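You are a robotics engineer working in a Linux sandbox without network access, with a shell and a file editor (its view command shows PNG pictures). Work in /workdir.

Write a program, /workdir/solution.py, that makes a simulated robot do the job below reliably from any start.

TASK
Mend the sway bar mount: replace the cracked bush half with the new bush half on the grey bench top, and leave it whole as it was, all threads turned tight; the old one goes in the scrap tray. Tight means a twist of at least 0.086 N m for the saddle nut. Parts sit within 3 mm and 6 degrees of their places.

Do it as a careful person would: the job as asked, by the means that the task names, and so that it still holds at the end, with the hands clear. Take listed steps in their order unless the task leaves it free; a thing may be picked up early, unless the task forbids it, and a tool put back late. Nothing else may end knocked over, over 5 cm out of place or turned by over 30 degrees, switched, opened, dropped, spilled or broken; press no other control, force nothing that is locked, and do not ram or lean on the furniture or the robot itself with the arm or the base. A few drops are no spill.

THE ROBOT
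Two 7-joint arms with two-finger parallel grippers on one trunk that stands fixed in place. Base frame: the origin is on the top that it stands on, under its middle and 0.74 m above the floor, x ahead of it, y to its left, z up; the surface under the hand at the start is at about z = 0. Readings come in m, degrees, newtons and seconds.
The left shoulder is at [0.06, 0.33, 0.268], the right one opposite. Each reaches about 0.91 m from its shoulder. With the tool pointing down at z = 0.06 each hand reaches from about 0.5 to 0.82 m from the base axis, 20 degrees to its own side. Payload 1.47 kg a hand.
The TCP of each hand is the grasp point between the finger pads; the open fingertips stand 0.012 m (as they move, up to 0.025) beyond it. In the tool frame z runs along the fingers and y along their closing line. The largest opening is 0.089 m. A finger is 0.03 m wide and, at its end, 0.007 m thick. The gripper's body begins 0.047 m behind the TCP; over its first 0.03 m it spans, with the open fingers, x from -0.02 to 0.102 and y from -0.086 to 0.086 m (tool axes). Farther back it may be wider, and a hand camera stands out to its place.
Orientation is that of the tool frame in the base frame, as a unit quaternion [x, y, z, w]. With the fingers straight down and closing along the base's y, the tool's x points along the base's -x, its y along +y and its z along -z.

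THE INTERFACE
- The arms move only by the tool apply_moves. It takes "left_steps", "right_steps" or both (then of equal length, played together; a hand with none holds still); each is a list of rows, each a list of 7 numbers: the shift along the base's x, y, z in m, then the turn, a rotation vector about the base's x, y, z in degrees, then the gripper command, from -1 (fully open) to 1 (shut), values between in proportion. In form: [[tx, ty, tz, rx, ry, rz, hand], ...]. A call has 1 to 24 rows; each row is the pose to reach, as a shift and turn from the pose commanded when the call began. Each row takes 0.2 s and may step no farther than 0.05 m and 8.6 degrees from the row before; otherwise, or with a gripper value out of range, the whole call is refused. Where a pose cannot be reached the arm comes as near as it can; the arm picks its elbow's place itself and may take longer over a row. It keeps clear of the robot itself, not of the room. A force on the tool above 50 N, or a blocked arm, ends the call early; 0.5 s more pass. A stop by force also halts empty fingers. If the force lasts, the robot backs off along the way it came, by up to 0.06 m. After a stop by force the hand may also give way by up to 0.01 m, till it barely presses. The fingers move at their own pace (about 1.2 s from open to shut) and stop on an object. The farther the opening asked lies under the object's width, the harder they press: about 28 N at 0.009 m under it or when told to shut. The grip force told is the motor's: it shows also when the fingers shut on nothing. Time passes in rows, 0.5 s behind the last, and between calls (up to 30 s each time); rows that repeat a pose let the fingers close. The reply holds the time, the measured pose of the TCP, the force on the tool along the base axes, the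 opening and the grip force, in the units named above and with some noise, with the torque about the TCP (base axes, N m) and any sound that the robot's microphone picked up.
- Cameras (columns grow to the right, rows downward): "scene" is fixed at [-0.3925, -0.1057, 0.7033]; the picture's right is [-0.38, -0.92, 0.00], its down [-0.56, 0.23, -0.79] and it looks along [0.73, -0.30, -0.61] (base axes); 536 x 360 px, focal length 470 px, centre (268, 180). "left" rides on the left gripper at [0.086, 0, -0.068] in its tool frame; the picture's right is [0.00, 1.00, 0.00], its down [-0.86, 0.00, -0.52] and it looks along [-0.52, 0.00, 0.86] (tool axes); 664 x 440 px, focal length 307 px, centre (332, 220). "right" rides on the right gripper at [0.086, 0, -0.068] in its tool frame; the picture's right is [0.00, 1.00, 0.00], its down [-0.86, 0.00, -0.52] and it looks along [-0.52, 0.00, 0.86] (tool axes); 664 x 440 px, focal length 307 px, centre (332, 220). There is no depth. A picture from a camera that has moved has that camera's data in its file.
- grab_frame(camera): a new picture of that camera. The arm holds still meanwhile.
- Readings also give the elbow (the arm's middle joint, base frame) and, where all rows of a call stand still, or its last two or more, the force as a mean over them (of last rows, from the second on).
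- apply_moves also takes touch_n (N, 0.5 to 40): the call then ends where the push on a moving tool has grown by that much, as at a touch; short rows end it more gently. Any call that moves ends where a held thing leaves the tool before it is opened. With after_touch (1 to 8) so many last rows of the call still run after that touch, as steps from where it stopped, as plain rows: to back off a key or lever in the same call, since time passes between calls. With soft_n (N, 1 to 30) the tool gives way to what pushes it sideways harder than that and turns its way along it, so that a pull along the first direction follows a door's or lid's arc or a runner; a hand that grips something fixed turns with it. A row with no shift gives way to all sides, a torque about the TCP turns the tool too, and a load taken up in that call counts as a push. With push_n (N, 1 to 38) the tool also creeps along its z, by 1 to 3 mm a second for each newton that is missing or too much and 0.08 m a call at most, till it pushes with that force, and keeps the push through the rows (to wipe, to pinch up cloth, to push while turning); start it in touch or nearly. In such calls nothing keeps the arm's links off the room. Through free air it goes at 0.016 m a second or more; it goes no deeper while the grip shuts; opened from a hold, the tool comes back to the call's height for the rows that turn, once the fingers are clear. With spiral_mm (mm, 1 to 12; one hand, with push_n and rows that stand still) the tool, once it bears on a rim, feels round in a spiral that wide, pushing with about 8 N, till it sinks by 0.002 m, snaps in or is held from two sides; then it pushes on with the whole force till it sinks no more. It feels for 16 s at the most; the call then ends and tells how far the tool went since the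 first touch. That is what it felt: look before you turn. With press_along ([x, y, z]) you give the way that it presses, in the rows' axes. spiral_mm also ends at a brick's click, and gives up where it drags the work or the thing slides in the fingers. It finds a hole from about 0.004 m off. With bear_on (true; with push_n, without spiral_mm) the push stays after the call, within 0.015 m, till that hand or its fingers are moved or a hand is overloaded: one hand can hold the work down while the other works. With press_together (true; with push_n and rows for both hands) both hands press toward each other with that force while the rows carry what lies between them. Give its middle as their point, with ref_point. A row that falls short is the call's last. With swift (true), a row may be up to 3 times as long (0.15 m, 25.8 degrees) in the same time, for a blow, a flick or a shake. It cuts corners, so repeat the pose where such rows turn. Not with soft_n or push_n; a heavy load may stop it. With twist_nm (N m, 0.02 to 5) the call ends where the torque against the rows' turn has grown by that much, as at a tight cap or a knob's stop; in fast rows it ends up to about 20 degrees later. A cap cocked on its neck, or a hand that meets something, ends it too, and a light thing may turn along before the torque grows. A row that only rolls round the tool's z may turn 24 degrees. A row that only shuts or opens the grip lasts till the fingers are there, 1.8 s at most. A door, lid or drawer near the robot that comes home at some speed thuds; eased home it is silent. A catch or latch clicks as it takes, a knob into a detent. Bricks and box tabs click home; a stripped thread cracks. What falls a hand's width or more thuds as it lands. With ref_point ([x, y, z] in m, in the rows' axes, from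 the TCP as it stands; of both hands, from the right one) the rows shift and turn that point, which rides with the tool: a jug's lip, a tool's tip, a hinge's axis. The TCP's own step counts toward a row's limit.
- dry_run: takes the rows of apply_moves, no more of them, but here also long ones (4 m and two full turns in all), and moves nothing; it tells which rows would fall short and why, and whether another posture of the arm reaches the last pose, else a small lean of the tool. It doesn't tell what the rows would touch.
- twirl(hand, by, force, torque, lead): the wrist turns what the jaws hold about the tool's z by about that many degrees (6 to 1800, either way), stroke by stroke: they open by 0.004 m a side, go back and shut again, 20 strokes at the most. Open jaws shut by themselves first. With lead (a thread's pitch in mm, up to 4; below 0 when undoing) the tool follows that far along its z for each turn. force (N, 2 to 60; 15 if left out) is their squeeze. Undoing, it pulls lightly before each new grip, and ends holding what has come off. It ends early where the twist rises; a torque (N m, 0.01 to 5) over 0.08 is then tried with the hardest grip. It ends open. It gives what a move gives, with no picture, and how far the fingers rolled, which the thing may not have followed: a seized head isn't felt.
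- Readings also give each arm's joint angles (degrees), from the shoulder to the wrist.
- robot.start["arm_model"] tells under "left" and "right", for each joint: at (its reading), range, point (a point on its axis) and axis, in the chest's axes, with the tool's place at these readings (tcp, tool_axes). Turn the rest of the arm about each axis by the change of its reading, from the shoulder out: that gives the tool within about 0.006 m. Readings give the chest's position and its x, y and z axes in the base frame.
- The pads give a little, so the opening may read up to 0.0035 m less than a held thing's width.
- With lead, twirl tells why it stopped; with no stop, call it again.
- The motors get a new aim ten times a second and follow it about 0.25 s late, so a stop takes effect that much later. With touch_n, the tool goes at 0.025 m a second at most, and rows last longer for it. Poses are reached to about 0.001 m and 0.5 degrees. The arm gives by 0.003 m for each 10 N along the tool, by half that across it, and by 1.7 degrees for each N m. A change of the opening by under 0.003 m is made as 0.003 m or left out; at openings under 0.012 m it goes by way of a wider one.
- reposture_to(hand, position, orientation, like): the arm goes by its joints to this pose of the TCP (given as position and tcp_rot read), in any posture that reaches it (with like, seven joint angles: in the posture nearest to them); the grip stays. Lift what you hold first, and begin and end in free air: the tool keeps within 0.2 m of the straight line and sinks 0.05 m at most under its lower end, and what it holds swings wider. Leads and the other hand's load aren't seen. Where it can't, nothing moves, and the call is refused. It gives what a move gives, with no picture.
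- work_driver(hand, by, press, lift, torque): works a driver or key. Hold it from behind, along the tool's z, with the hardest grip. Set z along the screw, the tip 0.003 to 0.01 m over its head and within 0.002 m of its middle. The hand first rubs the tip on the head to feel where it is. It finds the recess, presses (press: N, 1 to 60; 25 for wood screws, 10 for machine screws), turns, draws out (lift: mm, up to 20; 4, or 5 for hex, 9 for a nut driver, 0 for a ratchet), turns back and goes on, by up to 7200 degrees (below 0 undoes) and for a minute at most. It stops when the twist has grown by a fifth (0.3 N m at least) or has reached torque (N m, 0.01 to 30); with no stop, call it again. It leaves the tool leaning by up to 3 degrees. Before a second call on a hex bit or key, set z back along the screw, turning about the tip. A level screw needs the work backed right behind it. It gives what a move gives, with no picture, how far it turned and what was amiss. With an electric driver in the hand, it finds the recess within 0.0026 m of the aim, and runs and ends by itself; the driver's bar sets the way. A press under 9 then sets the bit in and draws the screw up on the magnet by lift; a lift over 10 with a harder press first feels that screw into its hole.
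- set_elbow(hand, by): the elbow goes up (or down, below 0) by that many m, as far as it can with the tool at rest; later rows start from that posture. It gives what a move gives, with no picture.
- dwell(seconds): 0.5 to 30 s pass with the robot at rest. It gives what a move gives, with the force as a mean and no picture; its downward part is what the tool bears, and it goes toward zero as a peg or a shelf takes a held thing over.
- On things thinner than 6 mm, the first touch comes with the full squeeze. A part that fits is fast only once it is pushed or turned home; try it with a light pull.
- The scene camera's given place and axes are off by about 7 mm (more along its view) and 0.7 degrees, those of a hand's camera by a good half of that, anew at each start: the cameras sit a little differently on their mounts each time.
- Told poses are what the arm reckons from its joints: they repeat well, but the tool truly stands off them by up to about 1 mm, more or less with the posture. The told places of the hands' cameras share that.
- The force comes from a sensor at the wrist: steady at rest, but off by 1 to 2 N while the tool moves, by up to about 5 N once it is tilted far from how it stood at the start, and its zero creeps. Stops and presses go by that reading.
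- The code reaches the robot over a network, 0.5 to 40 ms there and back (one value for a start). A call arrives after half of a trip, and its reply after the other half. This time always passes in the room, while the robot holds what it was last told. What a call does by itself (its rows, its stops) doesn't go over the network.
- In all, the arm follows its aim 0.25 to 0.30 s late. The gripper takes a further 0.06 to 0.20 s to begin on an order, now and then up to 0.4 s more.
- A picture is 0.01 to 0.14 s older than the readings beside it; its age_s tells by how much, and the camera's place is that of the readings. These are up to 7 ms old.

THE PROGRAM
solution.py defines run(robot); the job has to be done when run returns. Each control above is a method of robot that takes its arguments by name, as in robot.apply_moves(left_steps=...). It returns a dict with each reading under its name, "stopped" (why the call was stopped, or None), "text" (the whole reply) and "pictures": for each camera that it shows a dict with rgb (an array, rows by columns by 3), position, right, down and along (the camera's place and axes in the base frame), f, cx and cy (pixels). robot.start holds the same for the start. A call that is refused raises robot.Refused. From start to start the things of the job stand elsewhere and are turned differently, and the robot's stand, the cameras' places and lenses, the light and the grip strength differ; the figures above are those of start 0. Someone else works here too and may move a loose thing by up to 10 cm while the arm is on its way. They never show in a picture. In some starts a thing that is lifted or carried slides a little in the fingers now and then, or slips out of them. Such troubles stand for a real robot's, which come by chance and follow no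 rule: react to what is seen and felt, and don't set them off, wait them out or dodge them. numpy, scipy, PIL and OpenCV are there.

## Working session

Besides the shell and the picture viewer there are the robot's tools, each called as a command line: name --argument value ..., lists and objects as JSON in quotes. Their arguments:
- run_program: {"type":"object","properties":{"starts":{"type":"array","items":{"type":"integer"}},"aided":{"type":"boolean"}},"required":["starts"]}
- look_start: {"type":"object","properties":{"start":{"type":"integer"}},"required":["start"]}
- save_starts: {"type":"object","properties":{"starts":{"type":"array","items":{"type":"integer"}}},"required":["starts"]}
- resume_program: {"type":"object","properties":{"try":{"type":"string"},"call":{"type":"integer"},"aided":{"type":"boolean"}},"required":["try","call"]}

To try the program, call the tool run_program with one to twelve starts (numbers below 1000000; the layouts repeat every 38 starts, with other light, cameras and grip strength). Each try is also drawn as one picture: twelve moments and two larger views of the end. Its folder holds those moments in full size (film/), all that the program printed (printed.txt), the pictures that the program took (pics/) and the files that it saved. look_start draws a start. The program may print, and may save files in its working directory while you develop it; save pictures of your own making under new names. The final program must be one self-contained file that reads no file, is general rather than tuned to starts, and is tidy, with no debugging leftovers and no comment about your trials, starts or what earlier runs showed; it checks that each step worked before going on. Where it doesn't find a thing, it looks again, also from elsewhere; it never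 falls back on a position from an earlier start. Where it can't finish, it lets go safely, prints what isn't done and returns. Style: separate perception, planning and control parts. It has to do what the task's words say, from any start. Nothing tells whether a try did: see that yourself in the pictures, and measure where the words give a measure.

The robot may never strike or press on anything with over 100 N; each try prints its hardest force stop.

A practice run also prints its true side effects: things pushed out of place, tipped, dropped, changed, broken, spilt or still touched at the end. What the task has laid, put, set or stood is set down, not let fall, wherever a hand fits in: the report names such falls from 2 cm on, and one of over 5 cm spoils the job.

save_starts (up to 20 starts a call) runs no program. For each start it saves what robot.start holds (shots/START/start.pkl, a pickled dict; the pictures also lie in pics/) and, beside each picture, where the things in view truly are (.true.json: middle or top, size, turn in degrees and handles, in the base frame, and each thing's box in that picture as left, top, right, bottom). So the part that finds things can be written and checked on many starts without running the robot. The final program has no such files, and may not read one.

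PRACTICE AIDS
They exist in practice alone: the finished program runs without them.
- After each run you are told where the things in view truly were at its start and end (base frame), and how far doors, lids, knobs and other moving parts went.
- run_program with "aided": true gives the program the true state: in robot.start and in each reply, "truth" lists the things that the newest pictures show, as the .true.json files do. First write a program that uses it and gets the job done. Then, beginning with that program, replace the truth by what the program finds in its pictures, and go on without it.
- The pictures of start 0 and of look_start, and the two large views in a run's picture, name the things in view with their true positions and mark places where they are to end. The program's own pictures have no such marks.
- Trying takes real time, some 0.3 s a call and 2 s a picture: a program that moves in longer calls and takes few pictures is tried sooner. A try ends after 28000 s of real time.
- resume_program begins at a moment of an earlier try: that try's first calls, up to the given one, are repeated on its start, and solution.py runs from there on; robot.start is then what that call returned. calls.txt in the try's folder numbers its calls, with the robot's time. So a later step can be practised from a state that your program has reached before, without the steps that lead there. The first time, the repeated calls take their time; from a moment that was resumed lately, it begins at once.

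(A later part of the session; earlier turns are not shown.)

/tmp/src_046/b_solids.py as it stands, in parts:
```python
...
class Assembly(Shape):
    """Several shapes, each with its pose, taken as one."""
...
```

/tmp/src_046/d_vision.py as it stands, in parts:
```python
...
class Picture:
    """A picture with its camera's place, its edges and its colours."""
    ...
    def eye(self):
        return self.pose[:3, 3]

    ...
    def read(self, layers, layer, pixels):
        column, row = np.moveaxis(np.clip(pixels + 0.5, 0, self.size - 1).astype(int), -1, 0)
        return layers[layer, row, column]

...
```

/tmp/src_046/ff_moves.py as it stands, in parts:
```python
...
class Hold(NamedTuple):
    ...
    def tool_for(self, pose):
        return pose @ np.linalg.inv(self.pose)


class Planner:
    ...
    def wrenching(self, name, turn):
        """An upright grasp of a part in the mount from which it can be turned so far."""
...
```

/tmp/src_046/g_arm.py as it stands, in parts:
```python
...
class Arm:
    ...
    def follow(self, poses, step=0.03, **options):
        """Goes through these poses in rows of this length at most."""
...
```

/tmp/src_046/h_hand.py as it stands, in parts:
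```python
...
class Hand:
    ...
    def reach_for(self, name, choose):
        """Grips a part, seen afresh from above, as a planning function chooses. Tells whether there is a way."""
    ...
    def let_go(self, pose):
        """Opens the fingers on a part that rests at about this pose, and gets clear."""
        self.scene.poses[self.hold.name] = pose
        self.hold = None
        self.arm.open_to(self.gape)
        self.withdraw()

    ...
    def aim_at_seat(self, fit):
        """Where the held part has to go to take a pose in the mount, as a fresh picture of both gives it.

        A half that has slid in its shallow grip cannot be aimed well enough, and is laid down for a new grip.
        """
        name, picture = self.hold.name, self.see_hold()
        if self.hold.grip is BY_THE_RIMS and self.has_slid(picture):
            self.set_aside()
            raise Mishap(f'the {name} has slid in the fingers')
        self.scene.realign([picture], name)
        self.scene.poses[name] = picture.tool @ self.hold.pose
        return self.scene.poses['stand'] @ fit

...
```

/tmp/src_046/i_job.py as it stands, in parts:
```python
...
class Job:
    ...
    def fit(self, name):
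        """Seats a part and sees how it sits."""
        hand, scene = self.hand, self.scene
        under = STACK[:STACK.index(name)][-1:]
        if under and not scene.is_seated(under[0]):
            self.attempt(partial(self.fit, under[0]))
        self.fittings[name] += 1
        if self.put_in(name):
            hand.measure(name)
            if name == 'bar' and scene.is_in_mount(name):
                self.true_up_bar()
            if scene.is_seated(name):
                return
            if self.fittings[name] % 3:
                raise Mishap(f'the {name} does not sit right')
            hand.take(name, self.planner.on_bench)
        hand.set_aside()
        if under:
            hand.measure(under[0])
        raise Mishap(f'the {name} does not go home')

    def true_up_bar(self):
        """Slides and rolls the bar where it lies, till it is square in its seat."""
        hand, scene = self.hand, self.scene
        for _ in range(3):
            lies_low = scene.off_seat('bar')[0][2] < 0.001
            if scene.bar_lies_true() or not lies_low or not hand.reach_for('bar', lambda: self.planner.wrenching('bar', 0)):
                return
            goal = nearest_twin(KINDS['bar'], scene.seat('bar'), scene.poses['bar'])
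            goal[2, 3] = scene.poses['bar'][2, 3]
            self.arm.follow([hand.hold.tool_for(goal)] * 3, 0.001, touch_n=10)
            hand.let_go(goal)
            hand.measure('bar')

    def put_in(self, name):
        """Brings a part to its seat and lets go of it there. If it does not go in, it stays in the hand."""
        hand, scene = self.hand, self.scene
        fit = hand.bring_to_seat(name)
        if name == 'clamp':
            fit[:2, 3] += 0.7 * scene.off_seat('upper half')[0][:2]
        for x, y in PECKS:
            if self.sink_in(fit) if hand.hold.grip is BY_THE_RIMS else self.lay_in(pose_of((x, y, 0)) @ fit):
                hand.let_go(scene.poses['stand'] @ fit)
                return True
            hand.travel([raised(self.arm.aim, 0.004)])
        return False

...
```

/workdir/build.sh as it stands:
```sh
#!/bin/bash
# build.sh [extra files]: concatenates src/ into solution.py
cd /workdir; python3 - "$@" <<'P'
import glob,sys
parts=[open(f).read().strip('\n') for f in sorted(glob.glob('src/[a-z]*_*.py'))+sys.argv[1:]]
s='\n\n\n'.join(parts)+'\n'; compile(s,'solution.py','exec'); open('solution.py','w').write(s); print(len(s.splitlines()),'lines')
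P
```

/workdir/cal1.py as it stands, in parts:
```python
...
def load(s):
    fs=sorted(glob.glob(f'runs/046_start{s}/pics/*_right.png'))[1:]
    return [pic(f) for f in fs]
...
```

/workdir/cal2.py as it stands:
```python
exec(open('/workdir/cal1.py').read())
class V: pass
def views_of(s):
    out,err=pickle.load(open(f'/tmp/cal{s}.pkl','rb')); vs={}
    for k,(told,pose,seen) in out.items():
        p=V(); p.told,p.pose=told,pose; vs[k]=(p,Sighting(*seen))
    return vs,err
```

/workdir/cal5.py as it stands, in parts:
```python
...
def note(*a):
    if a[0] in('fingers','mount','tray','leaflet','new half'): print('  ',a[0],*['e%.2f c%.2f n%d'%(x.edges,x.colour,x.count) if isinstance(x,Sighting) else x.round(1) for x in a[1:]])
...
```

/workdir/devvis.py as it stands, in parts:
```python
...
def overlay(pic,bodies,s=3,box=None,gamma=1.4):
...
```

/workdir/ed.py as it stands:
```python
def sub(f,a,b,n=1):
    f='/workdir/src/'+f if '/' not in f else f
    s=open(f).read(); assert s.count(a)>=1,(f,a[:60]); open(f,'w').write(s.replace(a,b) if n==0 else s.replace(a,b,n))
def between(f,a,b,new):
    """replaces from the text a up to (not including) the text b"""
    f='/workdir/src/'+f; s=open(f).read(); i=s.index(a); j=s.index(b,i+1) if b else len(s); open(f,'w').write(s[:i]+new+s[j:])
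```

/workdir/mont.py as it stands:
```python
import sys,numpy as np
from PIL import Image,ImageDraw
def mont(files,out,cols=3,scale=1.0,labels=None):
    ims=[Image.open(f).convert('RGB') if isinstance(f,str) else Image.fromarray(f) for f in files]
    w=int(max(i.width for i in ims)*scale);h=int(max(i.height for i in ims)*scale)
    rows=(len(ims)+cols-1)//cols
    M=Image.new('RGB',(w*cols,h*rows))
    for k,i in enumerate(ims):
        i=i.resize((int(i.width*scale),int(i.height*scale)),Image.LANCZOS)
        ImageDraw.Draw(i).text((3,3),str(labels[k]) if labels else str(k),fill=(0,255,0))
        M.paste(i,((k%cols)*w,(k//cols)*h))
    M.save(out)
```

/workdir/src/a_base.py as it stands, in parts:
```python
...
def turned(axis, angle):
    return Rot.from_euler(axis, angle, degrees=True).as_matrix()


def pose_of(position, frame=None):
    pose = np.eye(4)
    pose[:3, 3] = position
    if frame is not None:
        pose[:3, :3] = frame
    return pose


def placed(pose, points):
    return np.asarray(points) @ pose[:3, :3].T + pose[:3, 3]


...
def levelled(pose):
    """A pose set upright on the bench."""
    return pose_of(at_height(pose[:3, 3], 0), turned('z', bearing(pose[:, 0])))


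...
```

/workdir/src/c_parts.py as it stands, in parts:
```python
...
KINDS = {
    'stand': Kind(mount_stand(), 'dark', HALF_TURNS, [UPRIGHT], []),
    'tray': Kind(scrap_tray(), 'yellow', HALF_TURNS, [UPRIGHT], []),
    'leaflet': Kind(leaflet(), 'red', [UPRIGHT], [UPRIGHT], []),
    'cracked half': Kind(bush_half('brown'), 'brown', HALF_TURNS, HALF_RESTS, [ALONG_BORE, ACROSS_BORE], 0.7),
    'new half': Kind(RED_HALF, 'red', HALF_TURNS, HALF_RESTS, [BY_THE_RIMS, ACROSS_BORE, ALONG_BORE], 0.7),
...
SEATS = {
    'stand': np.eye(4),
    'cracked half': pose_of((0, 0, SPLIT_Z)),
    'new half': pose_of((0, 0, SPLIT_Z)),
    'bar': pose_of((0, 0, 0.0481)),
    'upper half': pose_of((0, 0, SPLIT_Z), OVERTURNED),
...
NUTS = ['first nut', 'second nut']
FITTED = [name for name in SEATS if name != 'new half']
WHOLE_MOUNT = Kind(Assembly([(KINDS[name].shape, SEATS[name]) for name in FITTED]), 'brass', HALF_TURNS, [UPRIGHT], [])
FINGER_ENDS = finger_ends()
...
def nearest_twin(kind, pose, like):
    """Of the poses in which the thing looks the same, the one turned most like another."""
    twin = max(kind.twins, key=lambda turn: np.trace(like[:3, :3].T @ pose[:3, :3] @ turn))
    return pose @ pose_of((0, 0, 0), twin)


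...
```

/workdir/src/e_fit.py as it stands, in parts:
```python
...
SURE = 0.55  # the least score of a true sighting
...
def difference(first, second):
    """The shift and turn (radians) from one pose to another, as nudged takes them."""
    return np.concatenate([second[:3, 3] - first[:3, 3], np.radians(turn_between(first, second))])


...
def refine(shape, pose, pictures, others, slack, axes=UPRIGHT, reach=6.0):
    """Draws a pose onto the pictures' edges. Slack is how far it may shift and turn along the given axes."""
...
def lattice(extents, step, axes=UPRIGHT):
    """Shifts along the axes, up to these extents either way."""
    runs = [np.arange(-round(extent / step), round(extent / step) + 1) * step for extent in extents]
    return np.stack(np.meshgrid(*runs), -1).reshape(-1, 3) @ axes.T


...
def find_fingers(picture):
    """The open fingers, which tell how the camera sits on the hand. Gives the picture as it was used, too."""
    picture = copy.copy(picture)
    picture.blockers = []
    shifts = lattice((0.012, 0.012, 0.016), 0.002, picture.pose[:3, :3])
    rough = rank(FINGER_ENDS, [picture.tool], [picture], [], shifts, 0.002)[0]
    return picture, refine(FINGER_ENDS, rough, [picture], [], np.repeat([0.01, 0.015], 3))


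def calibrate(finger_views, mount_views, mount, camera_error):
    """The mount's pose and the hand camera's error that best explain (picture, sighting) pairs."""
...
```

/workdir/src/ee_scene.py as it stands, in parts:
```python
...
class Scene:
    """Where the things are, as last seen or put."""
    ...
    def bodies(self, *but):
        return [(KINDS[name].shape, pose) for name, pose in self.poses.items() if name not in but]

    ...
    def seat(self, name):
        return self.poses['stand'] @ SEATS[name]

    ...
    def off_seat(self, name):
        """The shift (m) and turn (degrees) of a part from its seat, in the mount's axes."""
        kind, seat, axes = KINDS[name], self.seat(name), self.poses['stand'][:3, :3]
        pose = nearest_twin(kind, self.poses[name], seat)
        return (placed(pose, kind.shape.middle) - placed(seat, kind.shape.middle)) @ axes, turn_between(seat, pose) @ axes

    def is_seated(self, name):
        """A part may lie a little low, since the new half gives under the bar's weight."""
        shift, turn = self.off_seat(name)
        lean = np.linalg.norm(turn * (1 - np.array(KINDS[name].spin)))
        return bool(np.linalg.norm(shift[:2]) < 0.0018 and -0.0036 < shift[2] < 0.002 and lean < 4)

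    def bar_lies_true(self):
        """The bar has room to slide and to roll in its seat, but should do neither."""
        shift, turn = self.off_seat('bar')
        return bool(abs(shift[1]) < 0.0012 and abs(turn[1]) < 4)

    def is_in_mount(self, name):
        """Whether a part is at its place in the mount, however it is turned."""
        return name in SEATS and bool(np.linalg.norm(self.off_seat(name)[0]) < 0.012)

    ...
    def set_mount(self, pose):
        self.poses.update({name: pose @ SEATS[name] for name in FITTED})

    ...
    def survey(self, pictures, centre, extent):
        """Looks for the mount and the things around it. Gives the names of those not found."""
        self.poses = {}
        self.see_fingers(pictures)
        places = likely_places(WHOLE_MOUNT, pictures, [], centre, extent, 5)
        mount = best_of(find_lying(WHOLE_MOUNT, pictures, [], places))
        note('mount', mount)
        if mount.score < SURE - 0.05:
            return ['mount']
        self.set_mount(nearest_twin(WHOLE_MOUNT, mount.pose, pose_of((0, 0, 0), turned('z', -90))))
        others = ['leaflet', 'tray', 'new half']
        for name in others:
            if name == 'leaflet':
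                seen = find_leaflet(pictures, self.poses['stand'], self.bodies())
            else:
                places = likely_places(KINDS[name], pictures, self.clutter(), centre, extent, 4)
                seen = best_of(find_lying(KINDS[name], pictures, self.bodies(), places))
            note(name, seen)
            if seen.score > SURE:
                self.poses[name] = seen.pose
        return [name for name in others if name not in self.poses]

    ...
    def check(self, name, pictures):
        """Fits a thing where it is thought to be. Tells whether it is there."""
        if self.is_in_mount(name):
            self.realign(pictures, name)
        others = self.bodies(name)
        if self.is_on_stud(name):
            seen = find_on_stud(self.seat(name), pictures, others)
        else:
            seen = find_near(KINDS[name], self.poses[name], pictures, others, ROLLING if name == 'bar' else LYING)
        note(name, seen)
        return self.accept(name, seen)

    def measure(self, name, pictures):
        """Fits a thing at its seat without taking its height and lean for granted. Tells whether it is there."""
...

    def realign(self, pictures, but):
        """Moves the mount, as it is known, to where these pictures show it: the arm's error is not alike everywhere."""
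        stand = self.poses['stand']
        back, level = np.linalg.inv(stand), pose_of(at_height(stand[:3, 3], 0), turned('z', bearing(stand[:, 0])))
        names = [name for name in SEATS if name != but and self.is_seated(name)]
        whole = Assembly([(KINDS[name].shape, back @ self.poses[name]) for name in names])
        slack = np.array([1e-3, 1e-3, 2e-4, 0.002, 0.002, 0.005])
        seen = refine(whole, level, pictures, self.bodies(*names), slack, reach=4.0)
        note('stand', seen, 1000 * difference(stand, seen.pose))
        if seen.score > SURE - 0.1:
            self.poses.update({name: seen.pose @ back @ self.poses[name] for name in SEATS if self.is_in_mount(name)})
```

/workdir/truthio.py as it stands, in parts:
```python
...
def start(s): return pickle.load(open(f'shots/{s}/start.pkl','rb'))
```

```bash
cd /workdir && cat > cal6.py <<'E'
exec(open('/workdir/dev.py').read())
np.set_printoptions(suppress=True,linewidth=200)
for s in range(38):
    st=pickle.load(open(f'shots/{s}/start.pkl','rb')); p=Picture(st['pictures']['right'])
    p.tool=pose_of(st['right_position'],Rot.from_quat(st['right_tcp_rot']).as_matrix())
    t=time.time(); v=find_fingers(p); e=calibrate([v],[],np.eye(4),np.eye(4))[1]
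    print(s,'e%.2f c%.2f n%d'%(v[1].edges,v[1].colour,v[1].count),(1000*difference(np.eye(4),e)).round(1),round(time.time()-t,2))
E
python3 cal6.py
```

```text
0 e0.90 c1.00 n202 [ 0.8 -5.3 -2.5  5.2 -0.9  3.3] 0.08
1 e0.92 c1.00 n203 [ 1.8  0.1  7.4 -4.6  2.3  4.6] 0.06
2 e0.91 c1.00 n194 [-0.6 -2.8  8.5  2.3 -5.2 -2.6] 0.06
3 e0.91 c1.00 n204 [ 1.8 -1.8  2.4  3.1 -1.2 -0.5] 0.06
4 e0.92 c1.00 n204 [-0.5  3.7  3.6 -4.3 -2.5  1.8] 0.06
5 e0.87 c1.00 n190 [-3.1 -1.9 13.5  0.9 -0.2  4.4] 0.06
6 e0.90 c1.00 n204 [ 0.1 -0.5  1.9 -0.6 -3.7  7.4] 0.06
7 e0.90 c1.00 n204 [ 0.5  0.8  0.2 -3.3  1.9  5.6] 0.06
8 e0.90 c1.00 n179 [-1.  -9.   9.6 13.3 -3.4 10.2] 0.06
9 e0.95 c1.00 n204 [ 0.5  6.1  1.4 -6.1  0.4  4.6] 0.06
10 e0.92 c0.99 n204 [ 2.4  1.1 -4.6  3.4  0.9  3.2] 0.06
11 e0.93 c1.00 n192 [ 2.3 -3.6  9.   3.1  4.3 -0.3] 0.06
12 e0.89 c1.00 n204 [ 0.1 -4.  -6.1  4.6 -3.   2.1] 0.06
13 e0.92 c1.00 n204 [ 3.1 -1.4  3.5 -0.1  3.2 -5.6] 0.05
14 e0.91 c1.00 n201 [-0.1 -2.8  2.6  6.2 -6.1 -2.8] 0.06
15 e0.88 c1.00 n196 [ 6.  -4.4  4.8  0.2  4.6  3.1] 0.06
16 e0.90 c1.00 n204 [ 2.1 -1.2  3.2 -1.6  4.9  0.4] 0.06
17 e0.90 c1.00 n203 [ 2.5 -1.6  3.4  1.1  5.9 -0.8] 0.06
18 e0.91 c1.00 n204 [-0.  -0.8  1.2 -1.6 -4.6 -1.3] 0.06
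19 e0.92 c1.00 n197 [ 2.6 -2.   6.5  3.6  3.7  3.3] 0.06
20 e0.95 c1.00 n204 [ 1.1 -0.2  2.3 -0.4  3.8  2.2] 0.06
21 e0.91 c1.00 n191 [-1.3 -5.2  7.1  6.1 -6.1 -2.1] 0.06
22 e0.91 c1.00 n198 [ 3.  -4.4  2.8  4.3 -4.3 -4.4] 0.07
23 e0.90 c1.00 n200 [ 0.7 -4.4  0.5  8.2 -2.1  1.9] 0.06
24 e0.91 c0.99 n198 [-1.1 -2.8  4.7  1.2 -0.4  8. ] 0.06
25 e0.91 c1.00 n200 [-1.3 -2.5  4.7  1.5 -6.   4.2] 0.06
26 e0.92 c1.00 n204 [ 2.1  1.3  6.9 -6.  -1.2 -6.7] 0.06
27 e0.90 c0.96 n204 [  4.    0.8 -11.    0.1   5.1   2.4] 0.06
28 e0.93 c0.99 n204 [-1.8  1.7 -4.6 -1.3 -6.8 -3.2] 0.06
29 e0.94 c1.00 n202 [ 0.5 -1.9  3.6  0.6 -2.3  3.5] 0.06
30 e0.91 c1.00 n196 [-0.3 -2.8  6.8  2.  -1.1  7.4] 0.06
31 e0.88 c1.00 n204 [ 8.1 -5.4 -2.2  1.1  1.4 -0.8] 0.07
32 e0.94 c1.00 n204 [ 1.8  0.2 -1.   3.2  0.3 -0.8] 0.06
33 e0.92 c1.00 n202 [-2.2  0.3  7.   1.1 -6.5  5.3] 0.06
34 e0.89 c0.99 n204 [-0.6  2.  -5.2 -0.6 -3.1  6.6] 0.06
35 e0.92 c1.00 n202 [ 1.8 -3.2  0.6  4.5 -0.2 -0.1] 0.06
36 e0.93 c1.00 n204 [ 0.4 -1.9 -1.9  5.  -3.8 -1.8] 0.05
37 e0.92 c1.00 n204 [ 1.5 -0.5  4.  -0.4 -1.3 -7.2] 0.06
```

```bash
cd /workdir && python3 - <<'E'
exec(open('ed.py').read())
sub('e_fit.py','lattice((0.012, 0.012, 0.016), 0.002','lattice((0.016, 0.016, 0.024), 0.002')
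sub('ee_scene.py',"""turned('z', -90))))
        others =""","""turned('z', -90))))
        self.calibrate(pictures)
        others =""")
between('ee_scene.py','    def bar_lies_true','    def is_in_mount','')
between('ee_scene.py','    def realign',None,'''    def realign(self, pictures, but):
        """Moves the mount, as it is known, to where these pictures show its stand: the arm's error is not alike everywhere."""
        stand, slack = self.poses['stand'], np.array([1e-3, 1e-3, 2e-4, 0.002, 0.002, 0.005])
        seen = refine(KINDS['stand'].shape, levelled(stand), pictures, self.bodies('stand'), slack, reach=4.0)
        note('stand', seen, 1000 * difference(stand, seen.pose))
        if seen.score > SURE - 0.1:
            change = seen.pose @ np.linalg.inv(stand)
            self.poses.update({name: change @ self.poses[name] for name in SEATS if self.is_in_mount(name)})
''')
between('i_job.py','    def true_up_bar','    def put_in','''    def true_up_bar(self, most_roll):
        """Slides and rolls the bar where it lies, till it is in the middle of its seat and rolled no more than so far."""
        hand, scene = self.hand, self.scene
        for _ in range(3):
            shift, turn = scene.off_seat('bar')
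            lies_true, rides_high = abs(shift[1]) < 0.0012 and abs(turn[1]) < most_roll, shift[2] > 0.001
            if lies_true or rides_high or not hand.reach_for('bar', lambda: self.planner.wrenching('bar', 0)):
                return
            goal = scene.seat('bar') @ pose_of(scene.off_seat('bar')[0] * (1, 0, 1))
            goal = nearest_twin(KINDS['bar'], goal, scene.poses['bar'])
            self.arm.follow([hand.hold.tool_for(goal)] * 3, 0.001, touch_n=10)
            hand.let_go(goal)
            hand.measure('bar')

''')
sub('i_job.py','                self.true_up_bar()','                self.true_up_bar(30)')
sub('i_job.py','        self.true_up_bar()','        self.true_up_bar(4)')
sub('ee_scene.py','def realign(self, pictures, but)','def realign(self, pictures)')
sub('ee_scene.py','self.realign(pictures, name)','self.realign(pictures)',0)
sub('h_hand.py','self.scene.realign([picture], name)','self.scene.realign([picture])')
E
cat >> cal5.py <<'E'
    base=dict(sc.poses); out=[]
    for p in P[3:]:
        p.pose=p.told@sc.camera_error; sc.poses=dict(base); st=base['stand']
        a=refine(KINDS['stand'].shape,st,[p],sc.bodies('stand'),np.array([1e-3, 1e-3, 2e-4, 0.002, 0.002, 0.005]),reach=4.0)
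        b=refine(WHOLE_MOUNT.shape,st,[p],[],np.array([1e-3, 1e-3, 2e-4, 0.002, 0.002, 0.005]),reach=4.0)
        d=(placed(a.pose,(0,0,.05))-placed(b.pose,(0,0,.05)))@st[:3,:3]
        out.append(np.r_[1000*d,1000*difference(b.pose,a.pose)[5],a.score,a.count])
    np.set_printoptions(precision=2); out=np.array(out); print('   stand alone - whole: mean',out.mean(0),'absmax',np.abs(out).max(0)[:4],'min',out.min(0)[4:])
E
(python3 cal5.py 7 8 9 11 > /tmp/o1 2>&1 & python3 cal5.py 2 14 16 18 > /tmp/o2 2>&1; wait); cat /tmp/o1 /tmp/o2 | grep -v fingers
```

```text
start 7 [-0.8  0.3  0.3 -9.1 11.1  1.8]
   mount e0.60 c0.84 n3285
   leaflet e0.81 c0.85 n594
   tray e0.75 c0.91 n428
   new half e0.78 c0.93 n157
  missing [] 9.7 [ 0.9  1.7  0.   0.   0.  -3.4]
   True [-3.5 -1.3  0.   0.   0.  -6.6]
   tcp [0.05 0.3  0.16] [1.6 4.8 6.8]
   stand alone - whole: mean [ -0.26  -0.4    0.05   0.26   0.81 180.18] absmax [1.28 0.98 0.19 4.95] min [ 0.76 82.  ]
start 8 [-1.4 -8.8  9.5 14.9  0.6 10.3]
   mount e0.76 c0.90 n3327
   leaflet e0.84 c0.85 n562
   tray e0.73 c0.86 n386
   new half e0.76 c0.88 n379
  missing [] 11.9 [-1.   2.   0.   0.   0.   0.5]
   True [-0.   0.8  0.   0.   0.   1.7]
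   tcp [ 0.02 -0.01  0.19] [-1.2  0.1 -0.3]
   stand alone - whole: mean [ -0.16  -0.08   0.02  -0.42   0.83 175.73] absmax [1.24 0.34 0.14 1.36] min [ 0.78 75.  ]
start 9 [-0.2  6.6  1.1 -1.6  6.5  4.2]
   mount e0.69 c0.90 n3319
   leaflet e0.84 c0.85 n553
   tray e0.76 c0.76 n138
   new half e0.75 c0.95 n370
  missing [] 10.8 [-0.1  0.9  0.   0.   0.  -2.8]
   True [ 0.3  1.   0.   0.   0.  -2.7]
   tcp [-0.    0.14  0.32] [-1.5  0.3  0.3]
   stand alone - whole: mean [ -0.21  -0.02   0.01  -0.21   0.85 167.27] absmax [1.25 0.31 0.18 2.42] min [ 0.81 90.  ]
start 11 [ 2.7 -3.4  8.9  6.1  1.3  1.5]
   mount e0.70 c0.90 n3302
   leaflet e0.80 c0.84 n532
   tray e0.74 c0.87 n282
   new half e0.73 c0.89 n152
  missing [] 10.4 [ 0.2 -1.1  0.   0.   0.  -4.7]
   True [ 1.4  0.1  0.   0.   0.  -1.7]
   tcp [-0.2   0.02  0.15] [-0.1 -0.6 -1. ]
   stand alone - whole: mean [ -0.02  -0.17   0.07  -0.16   0.82 166.  ] absmax [0.97 0.64 0.17 3.02] min [ 0.76 79.  ]
start 2 [-0.9 -2.3  8.3  7.3 -2.7 -2.4]
   mount e0.75 c0.87 n3325
   leaflet e0.84 c0.84 n612
   tray e0.74 c0.93 n292
   new half e0.79 c0.88 n225
  missing [] 10.2 [-0.   0.9  0.   0.   0.  -1.6]
   True [ 0.5  0.6  0.   0.   0.  -1.1]
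   tcp [-0.11  0.07  0.54] [-0.2 -0.3  1.4]
   stand alone - whole: mean [  0.01  -0.09  -0.05  -1.15   0.82 171.73] absmax [1.38 0.34 0.19 3.56] min [ 0.75 75.  ]
start 14 [-0.1 -2.7  2.4  6.7 -5.8 -2.5]
   mount e0.76 c0.90 n3294
   leaflet e0.85 c0.82 n612
   tray e0.78 c0.90 n311
   new half e0.77 c0.89 n390
  missing [] 11.0 [-0.4  0.5  0.   0.   0.  -0.3]
   True [ 0.   0.4  0.   0.   0.  -2.5]
   tcp [ 0.06  0.08 -0.01] [ 0.  -0.5  1.8]
   stand alone - whole: mean [ -0.15  -0.12   0.12  -0.18   0.83 182.  ] absmax [1.04 0.37 0.2  1.85] min [ 0.8 80. ]
start 16 [ 2.1 -1.2  3.2 -1.3  5.4  0.3]
   mount e0.76 c0.91 n3286
   leaflet e0.87 c0.84 n626
   tray e0.76 c0.79 n281
   new half e0.79 c0.99 n197
  missing [] 8.6 [-0.1 -0.2  0.   0.   0.  -2.8]
   True [ 0.3  0.7  0.   0.   0.  -2.1]
   tcp [ 0.01 -0.05  0.3 ] [-0.1 -0.   0.7]
   stand alone - whole: mean [  0.03  -0.11   0.01  -0.36   0.82 172.18] absmax [1.01 0.36 0.14 2.65] min [ 0.78 92.  ]
start 18 [-0.6 -1.1  1.3 -5.2 -1.1 -2.9]
   mount e0.74 c0.89 n3303
   leaflet e0.86 c0.81 n592
   tray e0.75 c0.82 n336
   new half e0.79 c0.90 n578
  missing [] 10.9 [-0.   0.3  0.   0.   0.  -2.8]
   True [-0.4 -0.3  0.   0.   0.  -5. ]
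   tcp [-0.02  0.1  -0.04] [0.4 0.9 3.7]
   stand alone - whole: mean [ -0.23  -0.25   0.1   -0.08   0.83 174.64] absmax [1.24 0.71 0.2  2.73] min [ 0.79 90.  ]
```

```bash
cd /workdir && cat > cal7.py <<'E'
exec(open('/workdir/cal3.py').read().split('if __name'+'__')[0])
q,best=pickle.load(open('/tmp/fing.pkl','rb')); np.set_printoptions(precision=2)
s=18; P=load(s); sc=Scene([]); sc.set_mount(TRUE); ims=[]
for k,p in enumerate(P):
    if k<3: continue
    p.pose=p.told@best[s]; st=TRUE
    b=refine(WHOLE_MOUNT.shape,st,[p],[],np.array([1e-3, 1e-3, 2e-4, 0.002, 0.002, 0.005]),reach=4.0); sc.set_mount(b.pose)
    a=refine(KINDS['stand'].shape,b.pose,[p],sc.bodies('stand'),np.array([1e-3, 1e-3, 2e-4, 0.002, 0.002, 0.005]),reach=4.0)
    print(k,1000*(placed(a.pose,(0,0,.05))-placed(b.pose,(0,0,.05)))@st[:3,:3],a.count,placed(np.linalg.inv(st),p.eye))
    if k in(5,8,9,10): ims.append(overlay(p,sc.bodies(),3,(160,0,500,330),1.8))
cv2.imwrite('/tmp/a.png',np.vstack([np.hstack(ims[:2]),np.hstack(ims[2:])])[...,::-1])
E
python3 cal7.py
```

```text
3 [ 0.61 -0.16  0.04] 201 [0.06 0.01 0.31]
4 [0.18 0.05 0.05] 251 [ 0.05 -0.07  0.21]
5 [-0.38 -0.26  0.06] 138 [0.08 0.02 0.21]
6 [-0.1  -0.11 -0.02] 237 [0.02 0.08 0.21]
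7 [-0.46 -0.49  0.03] 150 [0.07 0.07 0.23]
8 [-0.01 -0.08  0.04] 172 [ 0.15 -0.01  0.21]
9 [-0.91 -0.25  0.03] 117 [0.   0.05 0.21]
10 [ 0.21 -0.53  0.01] 196 [0.13 0.06 0.2 ]
11 [-1.22  0.04  0.07] 85 [ 0.02 -0.02  0.2 ]
12 [-0.23 -0.5   0.04] 213 [0.08 0.07 0.23]
13 [-0.35 -0.26  0.06] 138 [0.09 0.02 0.21]
```

View /tmp/a.png

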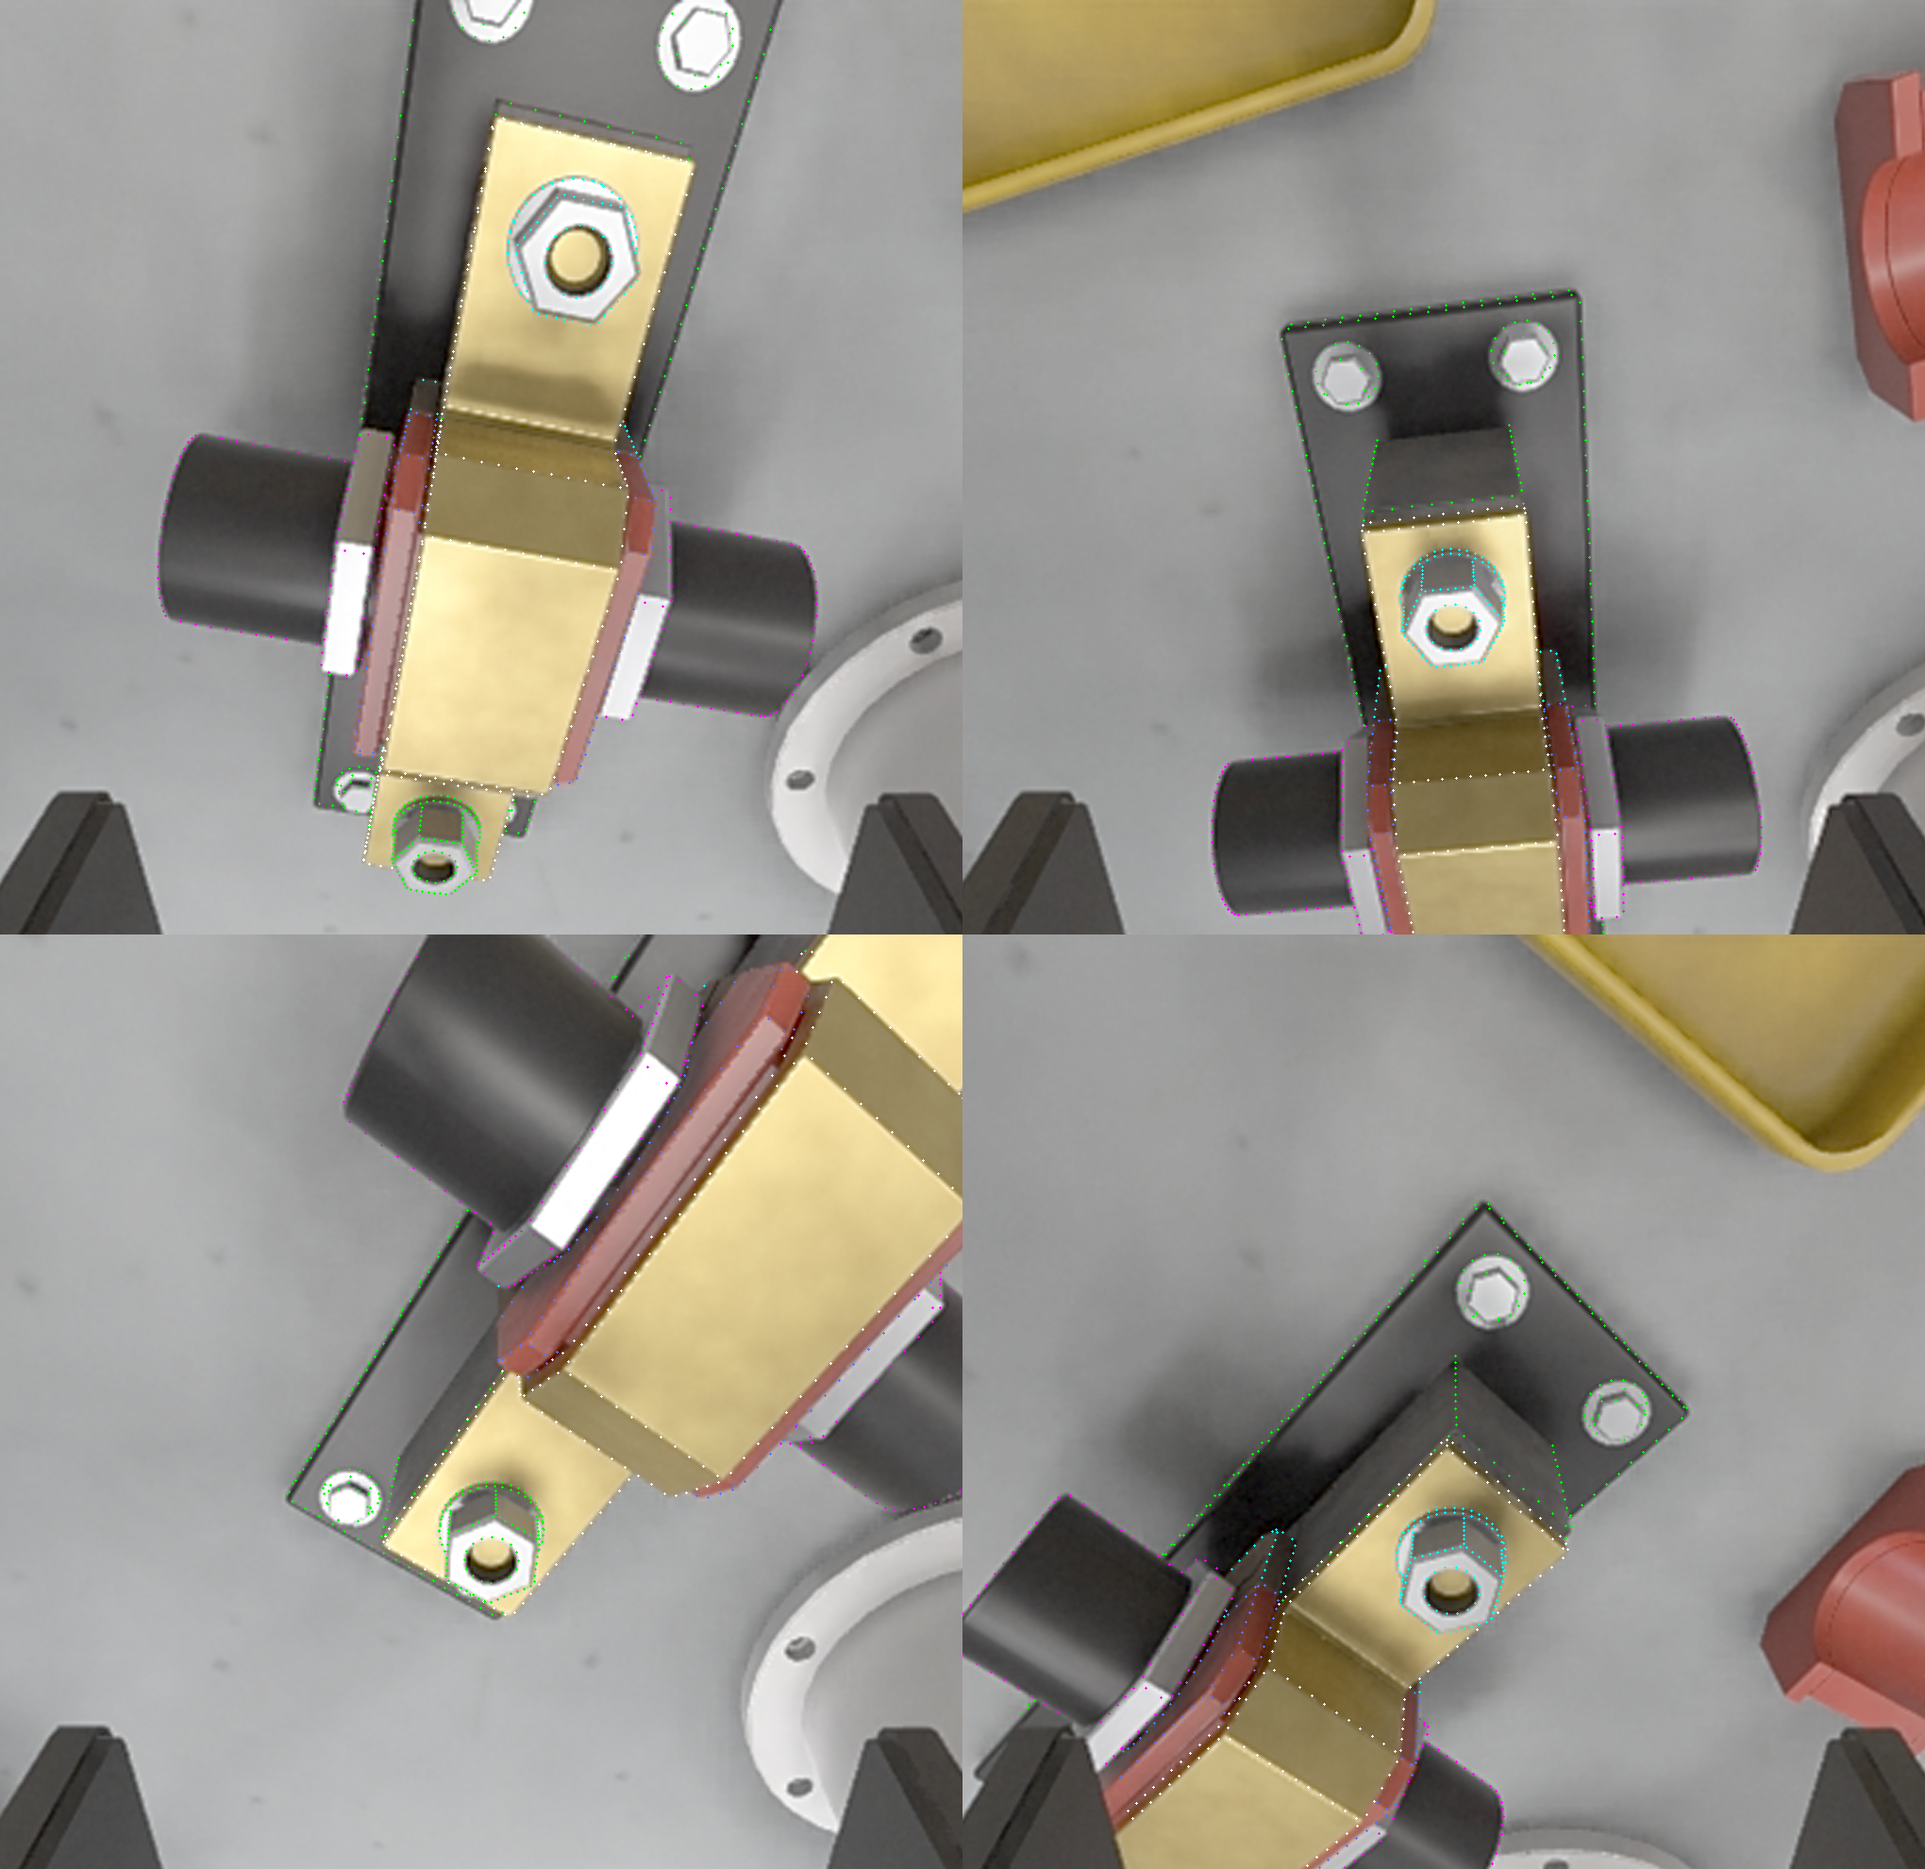

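```bash
cd /workdir && python3 - <<'E'
exec(open('ed.py').read())
between('ee_scene.py','    def realign',None,'''    def realign(self, pictures, but):
        """Moves the mount, as it is known, to where these pictures show it: the arm's error is not alike everywhere."""
        stand, slack = self.poses['stand'], np.array([1e-3, 1e-3, 2e-4, 0.002, 0.002, 0.005])
        back = np.linalg.inv(stand)
        names = [name for name in LANDMARKS if name != but and self.is_seated(name)]
        whole = Assembly([(KINDS[name].shape, back @ self.poses[name]) for name in names])
        seen = refine(whole, levelled(stand), pictures, self.bodies(*names), slack, reach=4.0)
        note('stand', seen, 1000 * difference(stand, seen.pose))
        if seen.score > SURE - 0.1:
            self.poses.update({name: seen.pose @ back @ self.poses[name] for name in SEATS if self.is_in_mount(name)})
''')
sub('ee_scene.py','self.realign(pictures)','self.realign(pictures, name)',0)
sub('h_hand.py','self.scene.realign([picture])','self.scene.realign([picture], name)')
sub('c_parts.py','WHOLE_MOUNT =',"LANDMARKS = ['stand', 'cracked half', 'clamp'] + NUTS  # the parts that neither give nor roll once they are seated\nWHOLE_MOUNT =")
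E
./build.sh devnote.py; cat lg.sh lg2.sh
```

```text
2216 lines
#!/bin/bash
# lg.sh RUN_start [from-pattern] [width]: condensed log
grep -v "^pic" runs/$1*/log.txt | sed -n "/${2:-STEP}/,\$p" | sed -E 's/right hand would fall short: //; s/the arm would meet //; s/\(1 is at the shoulder\)//; s/; (no clear|another posture).*//; s/row (([0-9]+, ){2})([0-9]+, )+/row \1../' | cut -c1-${3:-170} | awk '{k=$1" "$2" "$3" "$4" "$5; if(k!=p || $1!="no:")print; p=k}'
#!/bin/bash
# lg2.sh RUN_start from-pattern to-pattern [width]: log with runs of 'no:' lines collapsed
./lg.sh $1 "$2" ${4:-150} | sed "/${3:-NEVER}/q" | grep -v "^stand \|^offset\|^stroke\|^twists\|^pull" | awk '/^no:/{n++; if(n<=2)print; next} {if(n>2)print "   (" n " no)"; n=0; print}'
```

run_program --starts '[8,7,4,5,14,16]'

```text
start 8: the program ran to its end; ended at 759 s after 403 calls; force stops 0; side effects: none; picture: runs/047_start8/film.png
truly, at the start (base frame, m): bush half middle [0.195, -0.456, 0.014], turned -97.0 degrees; bar stub middle [0.212, -0.255, 0.048], turned -45.0 degrees; bush half middle [0.212, -0.255, 0.063], turned -45.0 degrees; saddle clamp middle [0.212, -0.255, 0.066], turned -45.0 degrees; saddle nut middle [0.165, -0.208, 0.061], turned -45.0 degrees; saddle nut middle [0.259, -0.301, 0.061], turned -45.0 degrees; tray top [0.407, -0.351, 0.004], turned 136.0 degrees; leaflet middle [0.51, -0.108, 0.133], turned -45.0 degrees; scrap tray middle [0.407, -0.351, 0.015], turned 136.0 degrees
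truly, at the end (base frame, m): bush half middle [0.211, -0.255, 0.034], turned 135.0 degrees; bar stub middle [0.212, -0.255, 0.047], turned -45.0 degrees; bush half middle [0.212, -0.255, 0.061], turned -45.0 degrees; saddle clamp middle [0.213, -0.254, 0.066], turned -45.0 degrees; saddle nut middle [0.165, -0.208, 0.061], turned 41.0 degrees; saddle nut middle [0.259, -0.301, 0.061], turned -139.0 degrees; cracked bush half middle [0.407, -0.351, 0.018], turned -60.0 degrees; tray top [0.407, -0.351, 0.004], turned 136.0 degrees; scrap tray middle [0.407, -0.351, 0.015], turned 136.0 degrees; leaflet middle [0.51, -0.108, 0.133], turned -45.0 degrees
MISHAP the first nut is not tight on its seat
The mount is mended.

start 7: the program ran to its end; ended at 994 s after 592 calls; force stops 0; side effects: none; picture: runs/047_start7/film.png
truly, at the start (base frame, m): bush half middle [0.331, -0.486, 0.014], turned -79.0 degrees; bar stub middle [0.212, -0.255, 0.048], turned -45.0 degrees; bush half middle [0.212, -0.255, 0.063], turned -45.0 degrees; saddle clamp middle [0.212, -0.255, 0.066], turned -45.0 degrees; saddle nut middle [0.165, -0.208, 0.061], turned -45.0 degrees; saddle nut middle [0.259, -0.301, 0.061], turned -45.0 degrees; cracked bush half middle [0.212, -0.255, 0.034], turned -45.0 degrees; tray top [0.466, -0.355, 0.004], turned -70.0 degrees; leaflet middle [0.322, -0.002, 0.133], turned -48.0 degrees; scrap tray middle [0.466, -0.355, 0.015], turned -70.0 degrees
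truly, at the end (base frame, m): bush half middle [0.211, -0.255, 0.034], turned 135.0 degrees; bar stub middle [0.212, -0.254, 0.047], turned -45.0 degrees; bush half middle [0.212, -0.255, 0.061], turned -45.0 degrees; saddle clamp middle [0.213, -0.255, 0.066], turned -45.0 degrees; saddle nut middle [0.165, -0.208, 0.061], turned 104.0 degrees; saddle nut middle [0.259, -0.301, 0.061], turned -58.0 degrees; cracked bush half middle [0.471, -0.357, 0.018], turned -60.0 degrees; tray top [0.466, -0.355, 0.004], turned -70.0 degrees; leaflet middle [0.322, -0.002, 0.133], turned -48.0 degrees; scrap tray middle [0.466, -0.355, 0.015], turned -70.0 degrees
MISHAP a move ended as blocked
MISHAP a move ended as blocked
MISHAP a move ended as blocked
MISHAP a move ended as blocked
MISHAP the bar is stuck
MISHAP the second nut did not take the thread
MISHAP the second nut did not take the thread
MISHAP the second nut did not take the thread
MISHAP the second nut did not take the thread
MISHAP the second nut did not take the thread
MISHAP the second nut is not tight on its seat
The mount is mended.

start 4: the program ran to its end; ended at 749 s after 392 calls; force stops 0; side effects: none; picture: runs/047_start4/film.png
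truly, at the start (base frame, m): bush half middle [0.224, -0.444, 0.014], turned -36.0 degrees; bar stub middle [0.212, -0.255, 0.048], turned -45.0 degrees; bush half middle [0.212, -0.255, 0.063], turned -45.0 degrees; saddle clamp middle [0.212, -0.255, 0.066], turned -45.0 degrees; saddle nut middle [0.165, -0.208, 0.061], turned -45.0 degrees; saddle nut middle [0.259, -0.301, 0.061], turned -45.0 degrees; cracked bush half middle [0.212, -0.255, 0.034], turned -45.0 degrees; tray top [0.487, -0.406, 0.004], turned -32.0 degrees; leaflet middle [0.35, -0.024, 0.133], turned -38.0 degrees; scrap tray middle [0.487, -0.406, 0.015], turned -32.0 degrees
truly, at the end (base frame, m): bush half middle [0.213, -0.254, 0.034], turned 135.0 degrees; bar stub middle [0.212, -0.255, 0.047], turned -45.0 degrees; bush half middle [0.213, -0.255, 0.062], turned -45.0 degrees; saddle clamp middle [0.213, -0.254, 0.066], turned -45.0 degrees; saddle nut middle [0.165, -0.208, 0.061], turned 104.0 degrees; saddle nut middle [0.259, -0.301, 0.061], turned -78.0 degrees; cracked bush half middle [0.486, -0.405, 0.018], turned -80.0 degrees; tray top [0.487, -0.406, 0.004], turned -32.0 degrees; leaflet middle [0.35, -0.024, 0.133], turned -38.0 degrees; scrap tray middle [0.487, -0.406, 0.015], turned -32.0 degrees
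The mount is mended.

start 5: the program ran to its end; ended at 767 s after 401 calls; force stops 0; side effects: none; picture: runs/047_start5/film.png
truly, at the start (base frame, m): bush half middle [0.222, -0.468, 0.014], turned -131.0 degrees; bar stub middle [0.212, -0.255, 0.048], turned -45.0 degrees; bush half middle [0.212, -0.255, 0.063], turned -45.0 degrees; saddle clamp middle [0.212, -0.255, 0.066], turned -45.0 degrees; saddle nut middle [0.165, -0.208, 0.061], turned -45.0 degrees; saddle nut middle [0.259, -0.301, 0.061], turned -45.0 degrees; cracked bush half middle [0.212, -0.255, 0.034], turned -45.0 degrees; tray top [0.445, -0.399, 0.004], turned -8.0 degrees; leaflet middle [0.268, -0.018, 0.133], turned -47.0 degrees; scrap tray middle [0.445, -0.399, 0.015], turned -8.0 degrees
truly, at the end (base frame, m): bush half middle [0.212, -0.255, 0.034], turned -45.0 degrees; bar stub middle [0.212, -0.255, 0.047], turned -45.0 degrees; bush half middle [0.212, -0.255, 0.061], turned -45.0 degrees; saddle clamp middle [0.212, -0.255, 0.066], turned -45.0 degrees; saddle nut middle [0.165, -0.208, 0.061], turned 43.0 degrees; saddle nut middle [0.259, -0.301, 0.061], turned -77.0 degrees; cracked bush half middle [0.445, -0.397, 0.018], turned -60.0 degrees; tray top [0.445, -0.399, 0.004], turned -8.0 degrees; leaflet middle [0.268, -0.018, 0.133], turned -47.0 degrees; scrap tray middle [0.445, -0.399, 0.015], turned -8.0 degrees
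The mount is mended.

start 14: the program ran to its end; ended at 714 s after 370 calls; force stops 0; side effects: none; picture: runs/047_start14/film.png
truly, at the start (base frame, m): bush half middle [0.331, -0.352, 0.014], turned -88.0 degrees; bar stub middle [0.212, -0.255, 0.048], turned -45.0 degrees; bush half middle [0.212, -0.255, 0.063], turned -45.0 degrees; saddle clamp middle [0.212, -0.255, 0.066], turned -45.0 degrees; saddle nut middle [0.165, -0.208, 0.061], turned -45.0 degrees; saddle nut middle [0.259, -0.301, 0.061], turned -45.0 degrees; cracked bush half middle [0.212, -0.255, 0.034], turned -45.0 degrees; tray top [0.474, -0.511, 0.004], turned -29.0 degrees; leaflet middle [0.392, -0.046, 0.133], turned -41.0 degrees; scrap tray middle [0.474, -0.511, 0.015], turned -29.0 degrees
truly, at the end (base frame, m): bush half middle [0.212, -0.254, 0.034], turned -45.0 degrees; bar stub middle [0.212, -0.254, 0.047], turned -45.0 degrees; bush half middle [0.212, -0.255, 0.062], turned -45.0 degrees; saddle clamp middle [0.213, -0.255, 0.066], turned -45.0 degrees; saddle nut middle [0.165, -0.208, 0.061], turned 103.0 degrees; saddle nut middle [0.259, -0.301, 0.061], turned -78.0 degrees; cracked bush half middle [0.476, -0.508, 0.018], turned -80.0 degrees; tray top [0.474, -0.511, 0.004], turned -29.0 degrees; leaflet middle [0.392, -0.046, 0.133], turned -41.0 degrees; scrap tray middle [0.474, -0.511, 0.015], turned -29.0 degrees
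The mount is mended.

start 16: the program ran to its end; ended at 737 s after 405 calls; force stops 0; side effects: none; picture: runs/047_start16/film.png
truly, at the start (base frame, m): bush half middle [0.248, -0.517, 0.014], turned -33.0 degrees; bar stub middle [0.212, -0.255, 0.048], turned -45.0 degrees; bush half middle [0.212, -0.255, 0.063], turned -45.0 degrees; saddle clamp middle [0.212, -0.255, 0.066], turned -45.0 degrees; saddle nut middle [0.165, -0.208, 0.061], turned -45.0 degrees; saddle nut middle [0.259, -0.301, 0.061], turned -45.0 degrees; cracked bush half middle [0.212, -0.255, 0.034], turned -45.0 degrees; tray top [0.418, -0.402, 0.004], turned -51.0 degrees; leaflet middle [0.47, -0.121, 0.133], turned -55.0 degrees; scrap tray middle [0.418, -0.402, 0.015], turned -51.0 degrees
truly, at the end (base frame, m): bush half middle [0.212, -0.254, 0.034], turned 135.0 degrees; bar stub middle [0.212, -0.254, 0.047], turned -45.0 degrees; bush half middle [0.211, -0.255, 0.061], turned -45.0 degrees; saddle clamp middle [0.212, -0.255, 0.066], turned -45.0 degrees; saddle nut middle [0.165, -0.208, 0.061], turned 44.0 degrees; saddle nut middle [0.259, -0.301, 0.061], turned -76.0 degrees; cracked bush half middle [0.416, -0.399, 0.018], turned -80.0 degrees; tray top [0.418, -0.402, 0.004], turned -51.0 degrees; leaflet middle [0.47, -0.121, 0.133], turned -55.0 degrees; scrap tray middle [0.418, -0.402, 0.015], turned -51.0 degrees
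The mount is mended.
```

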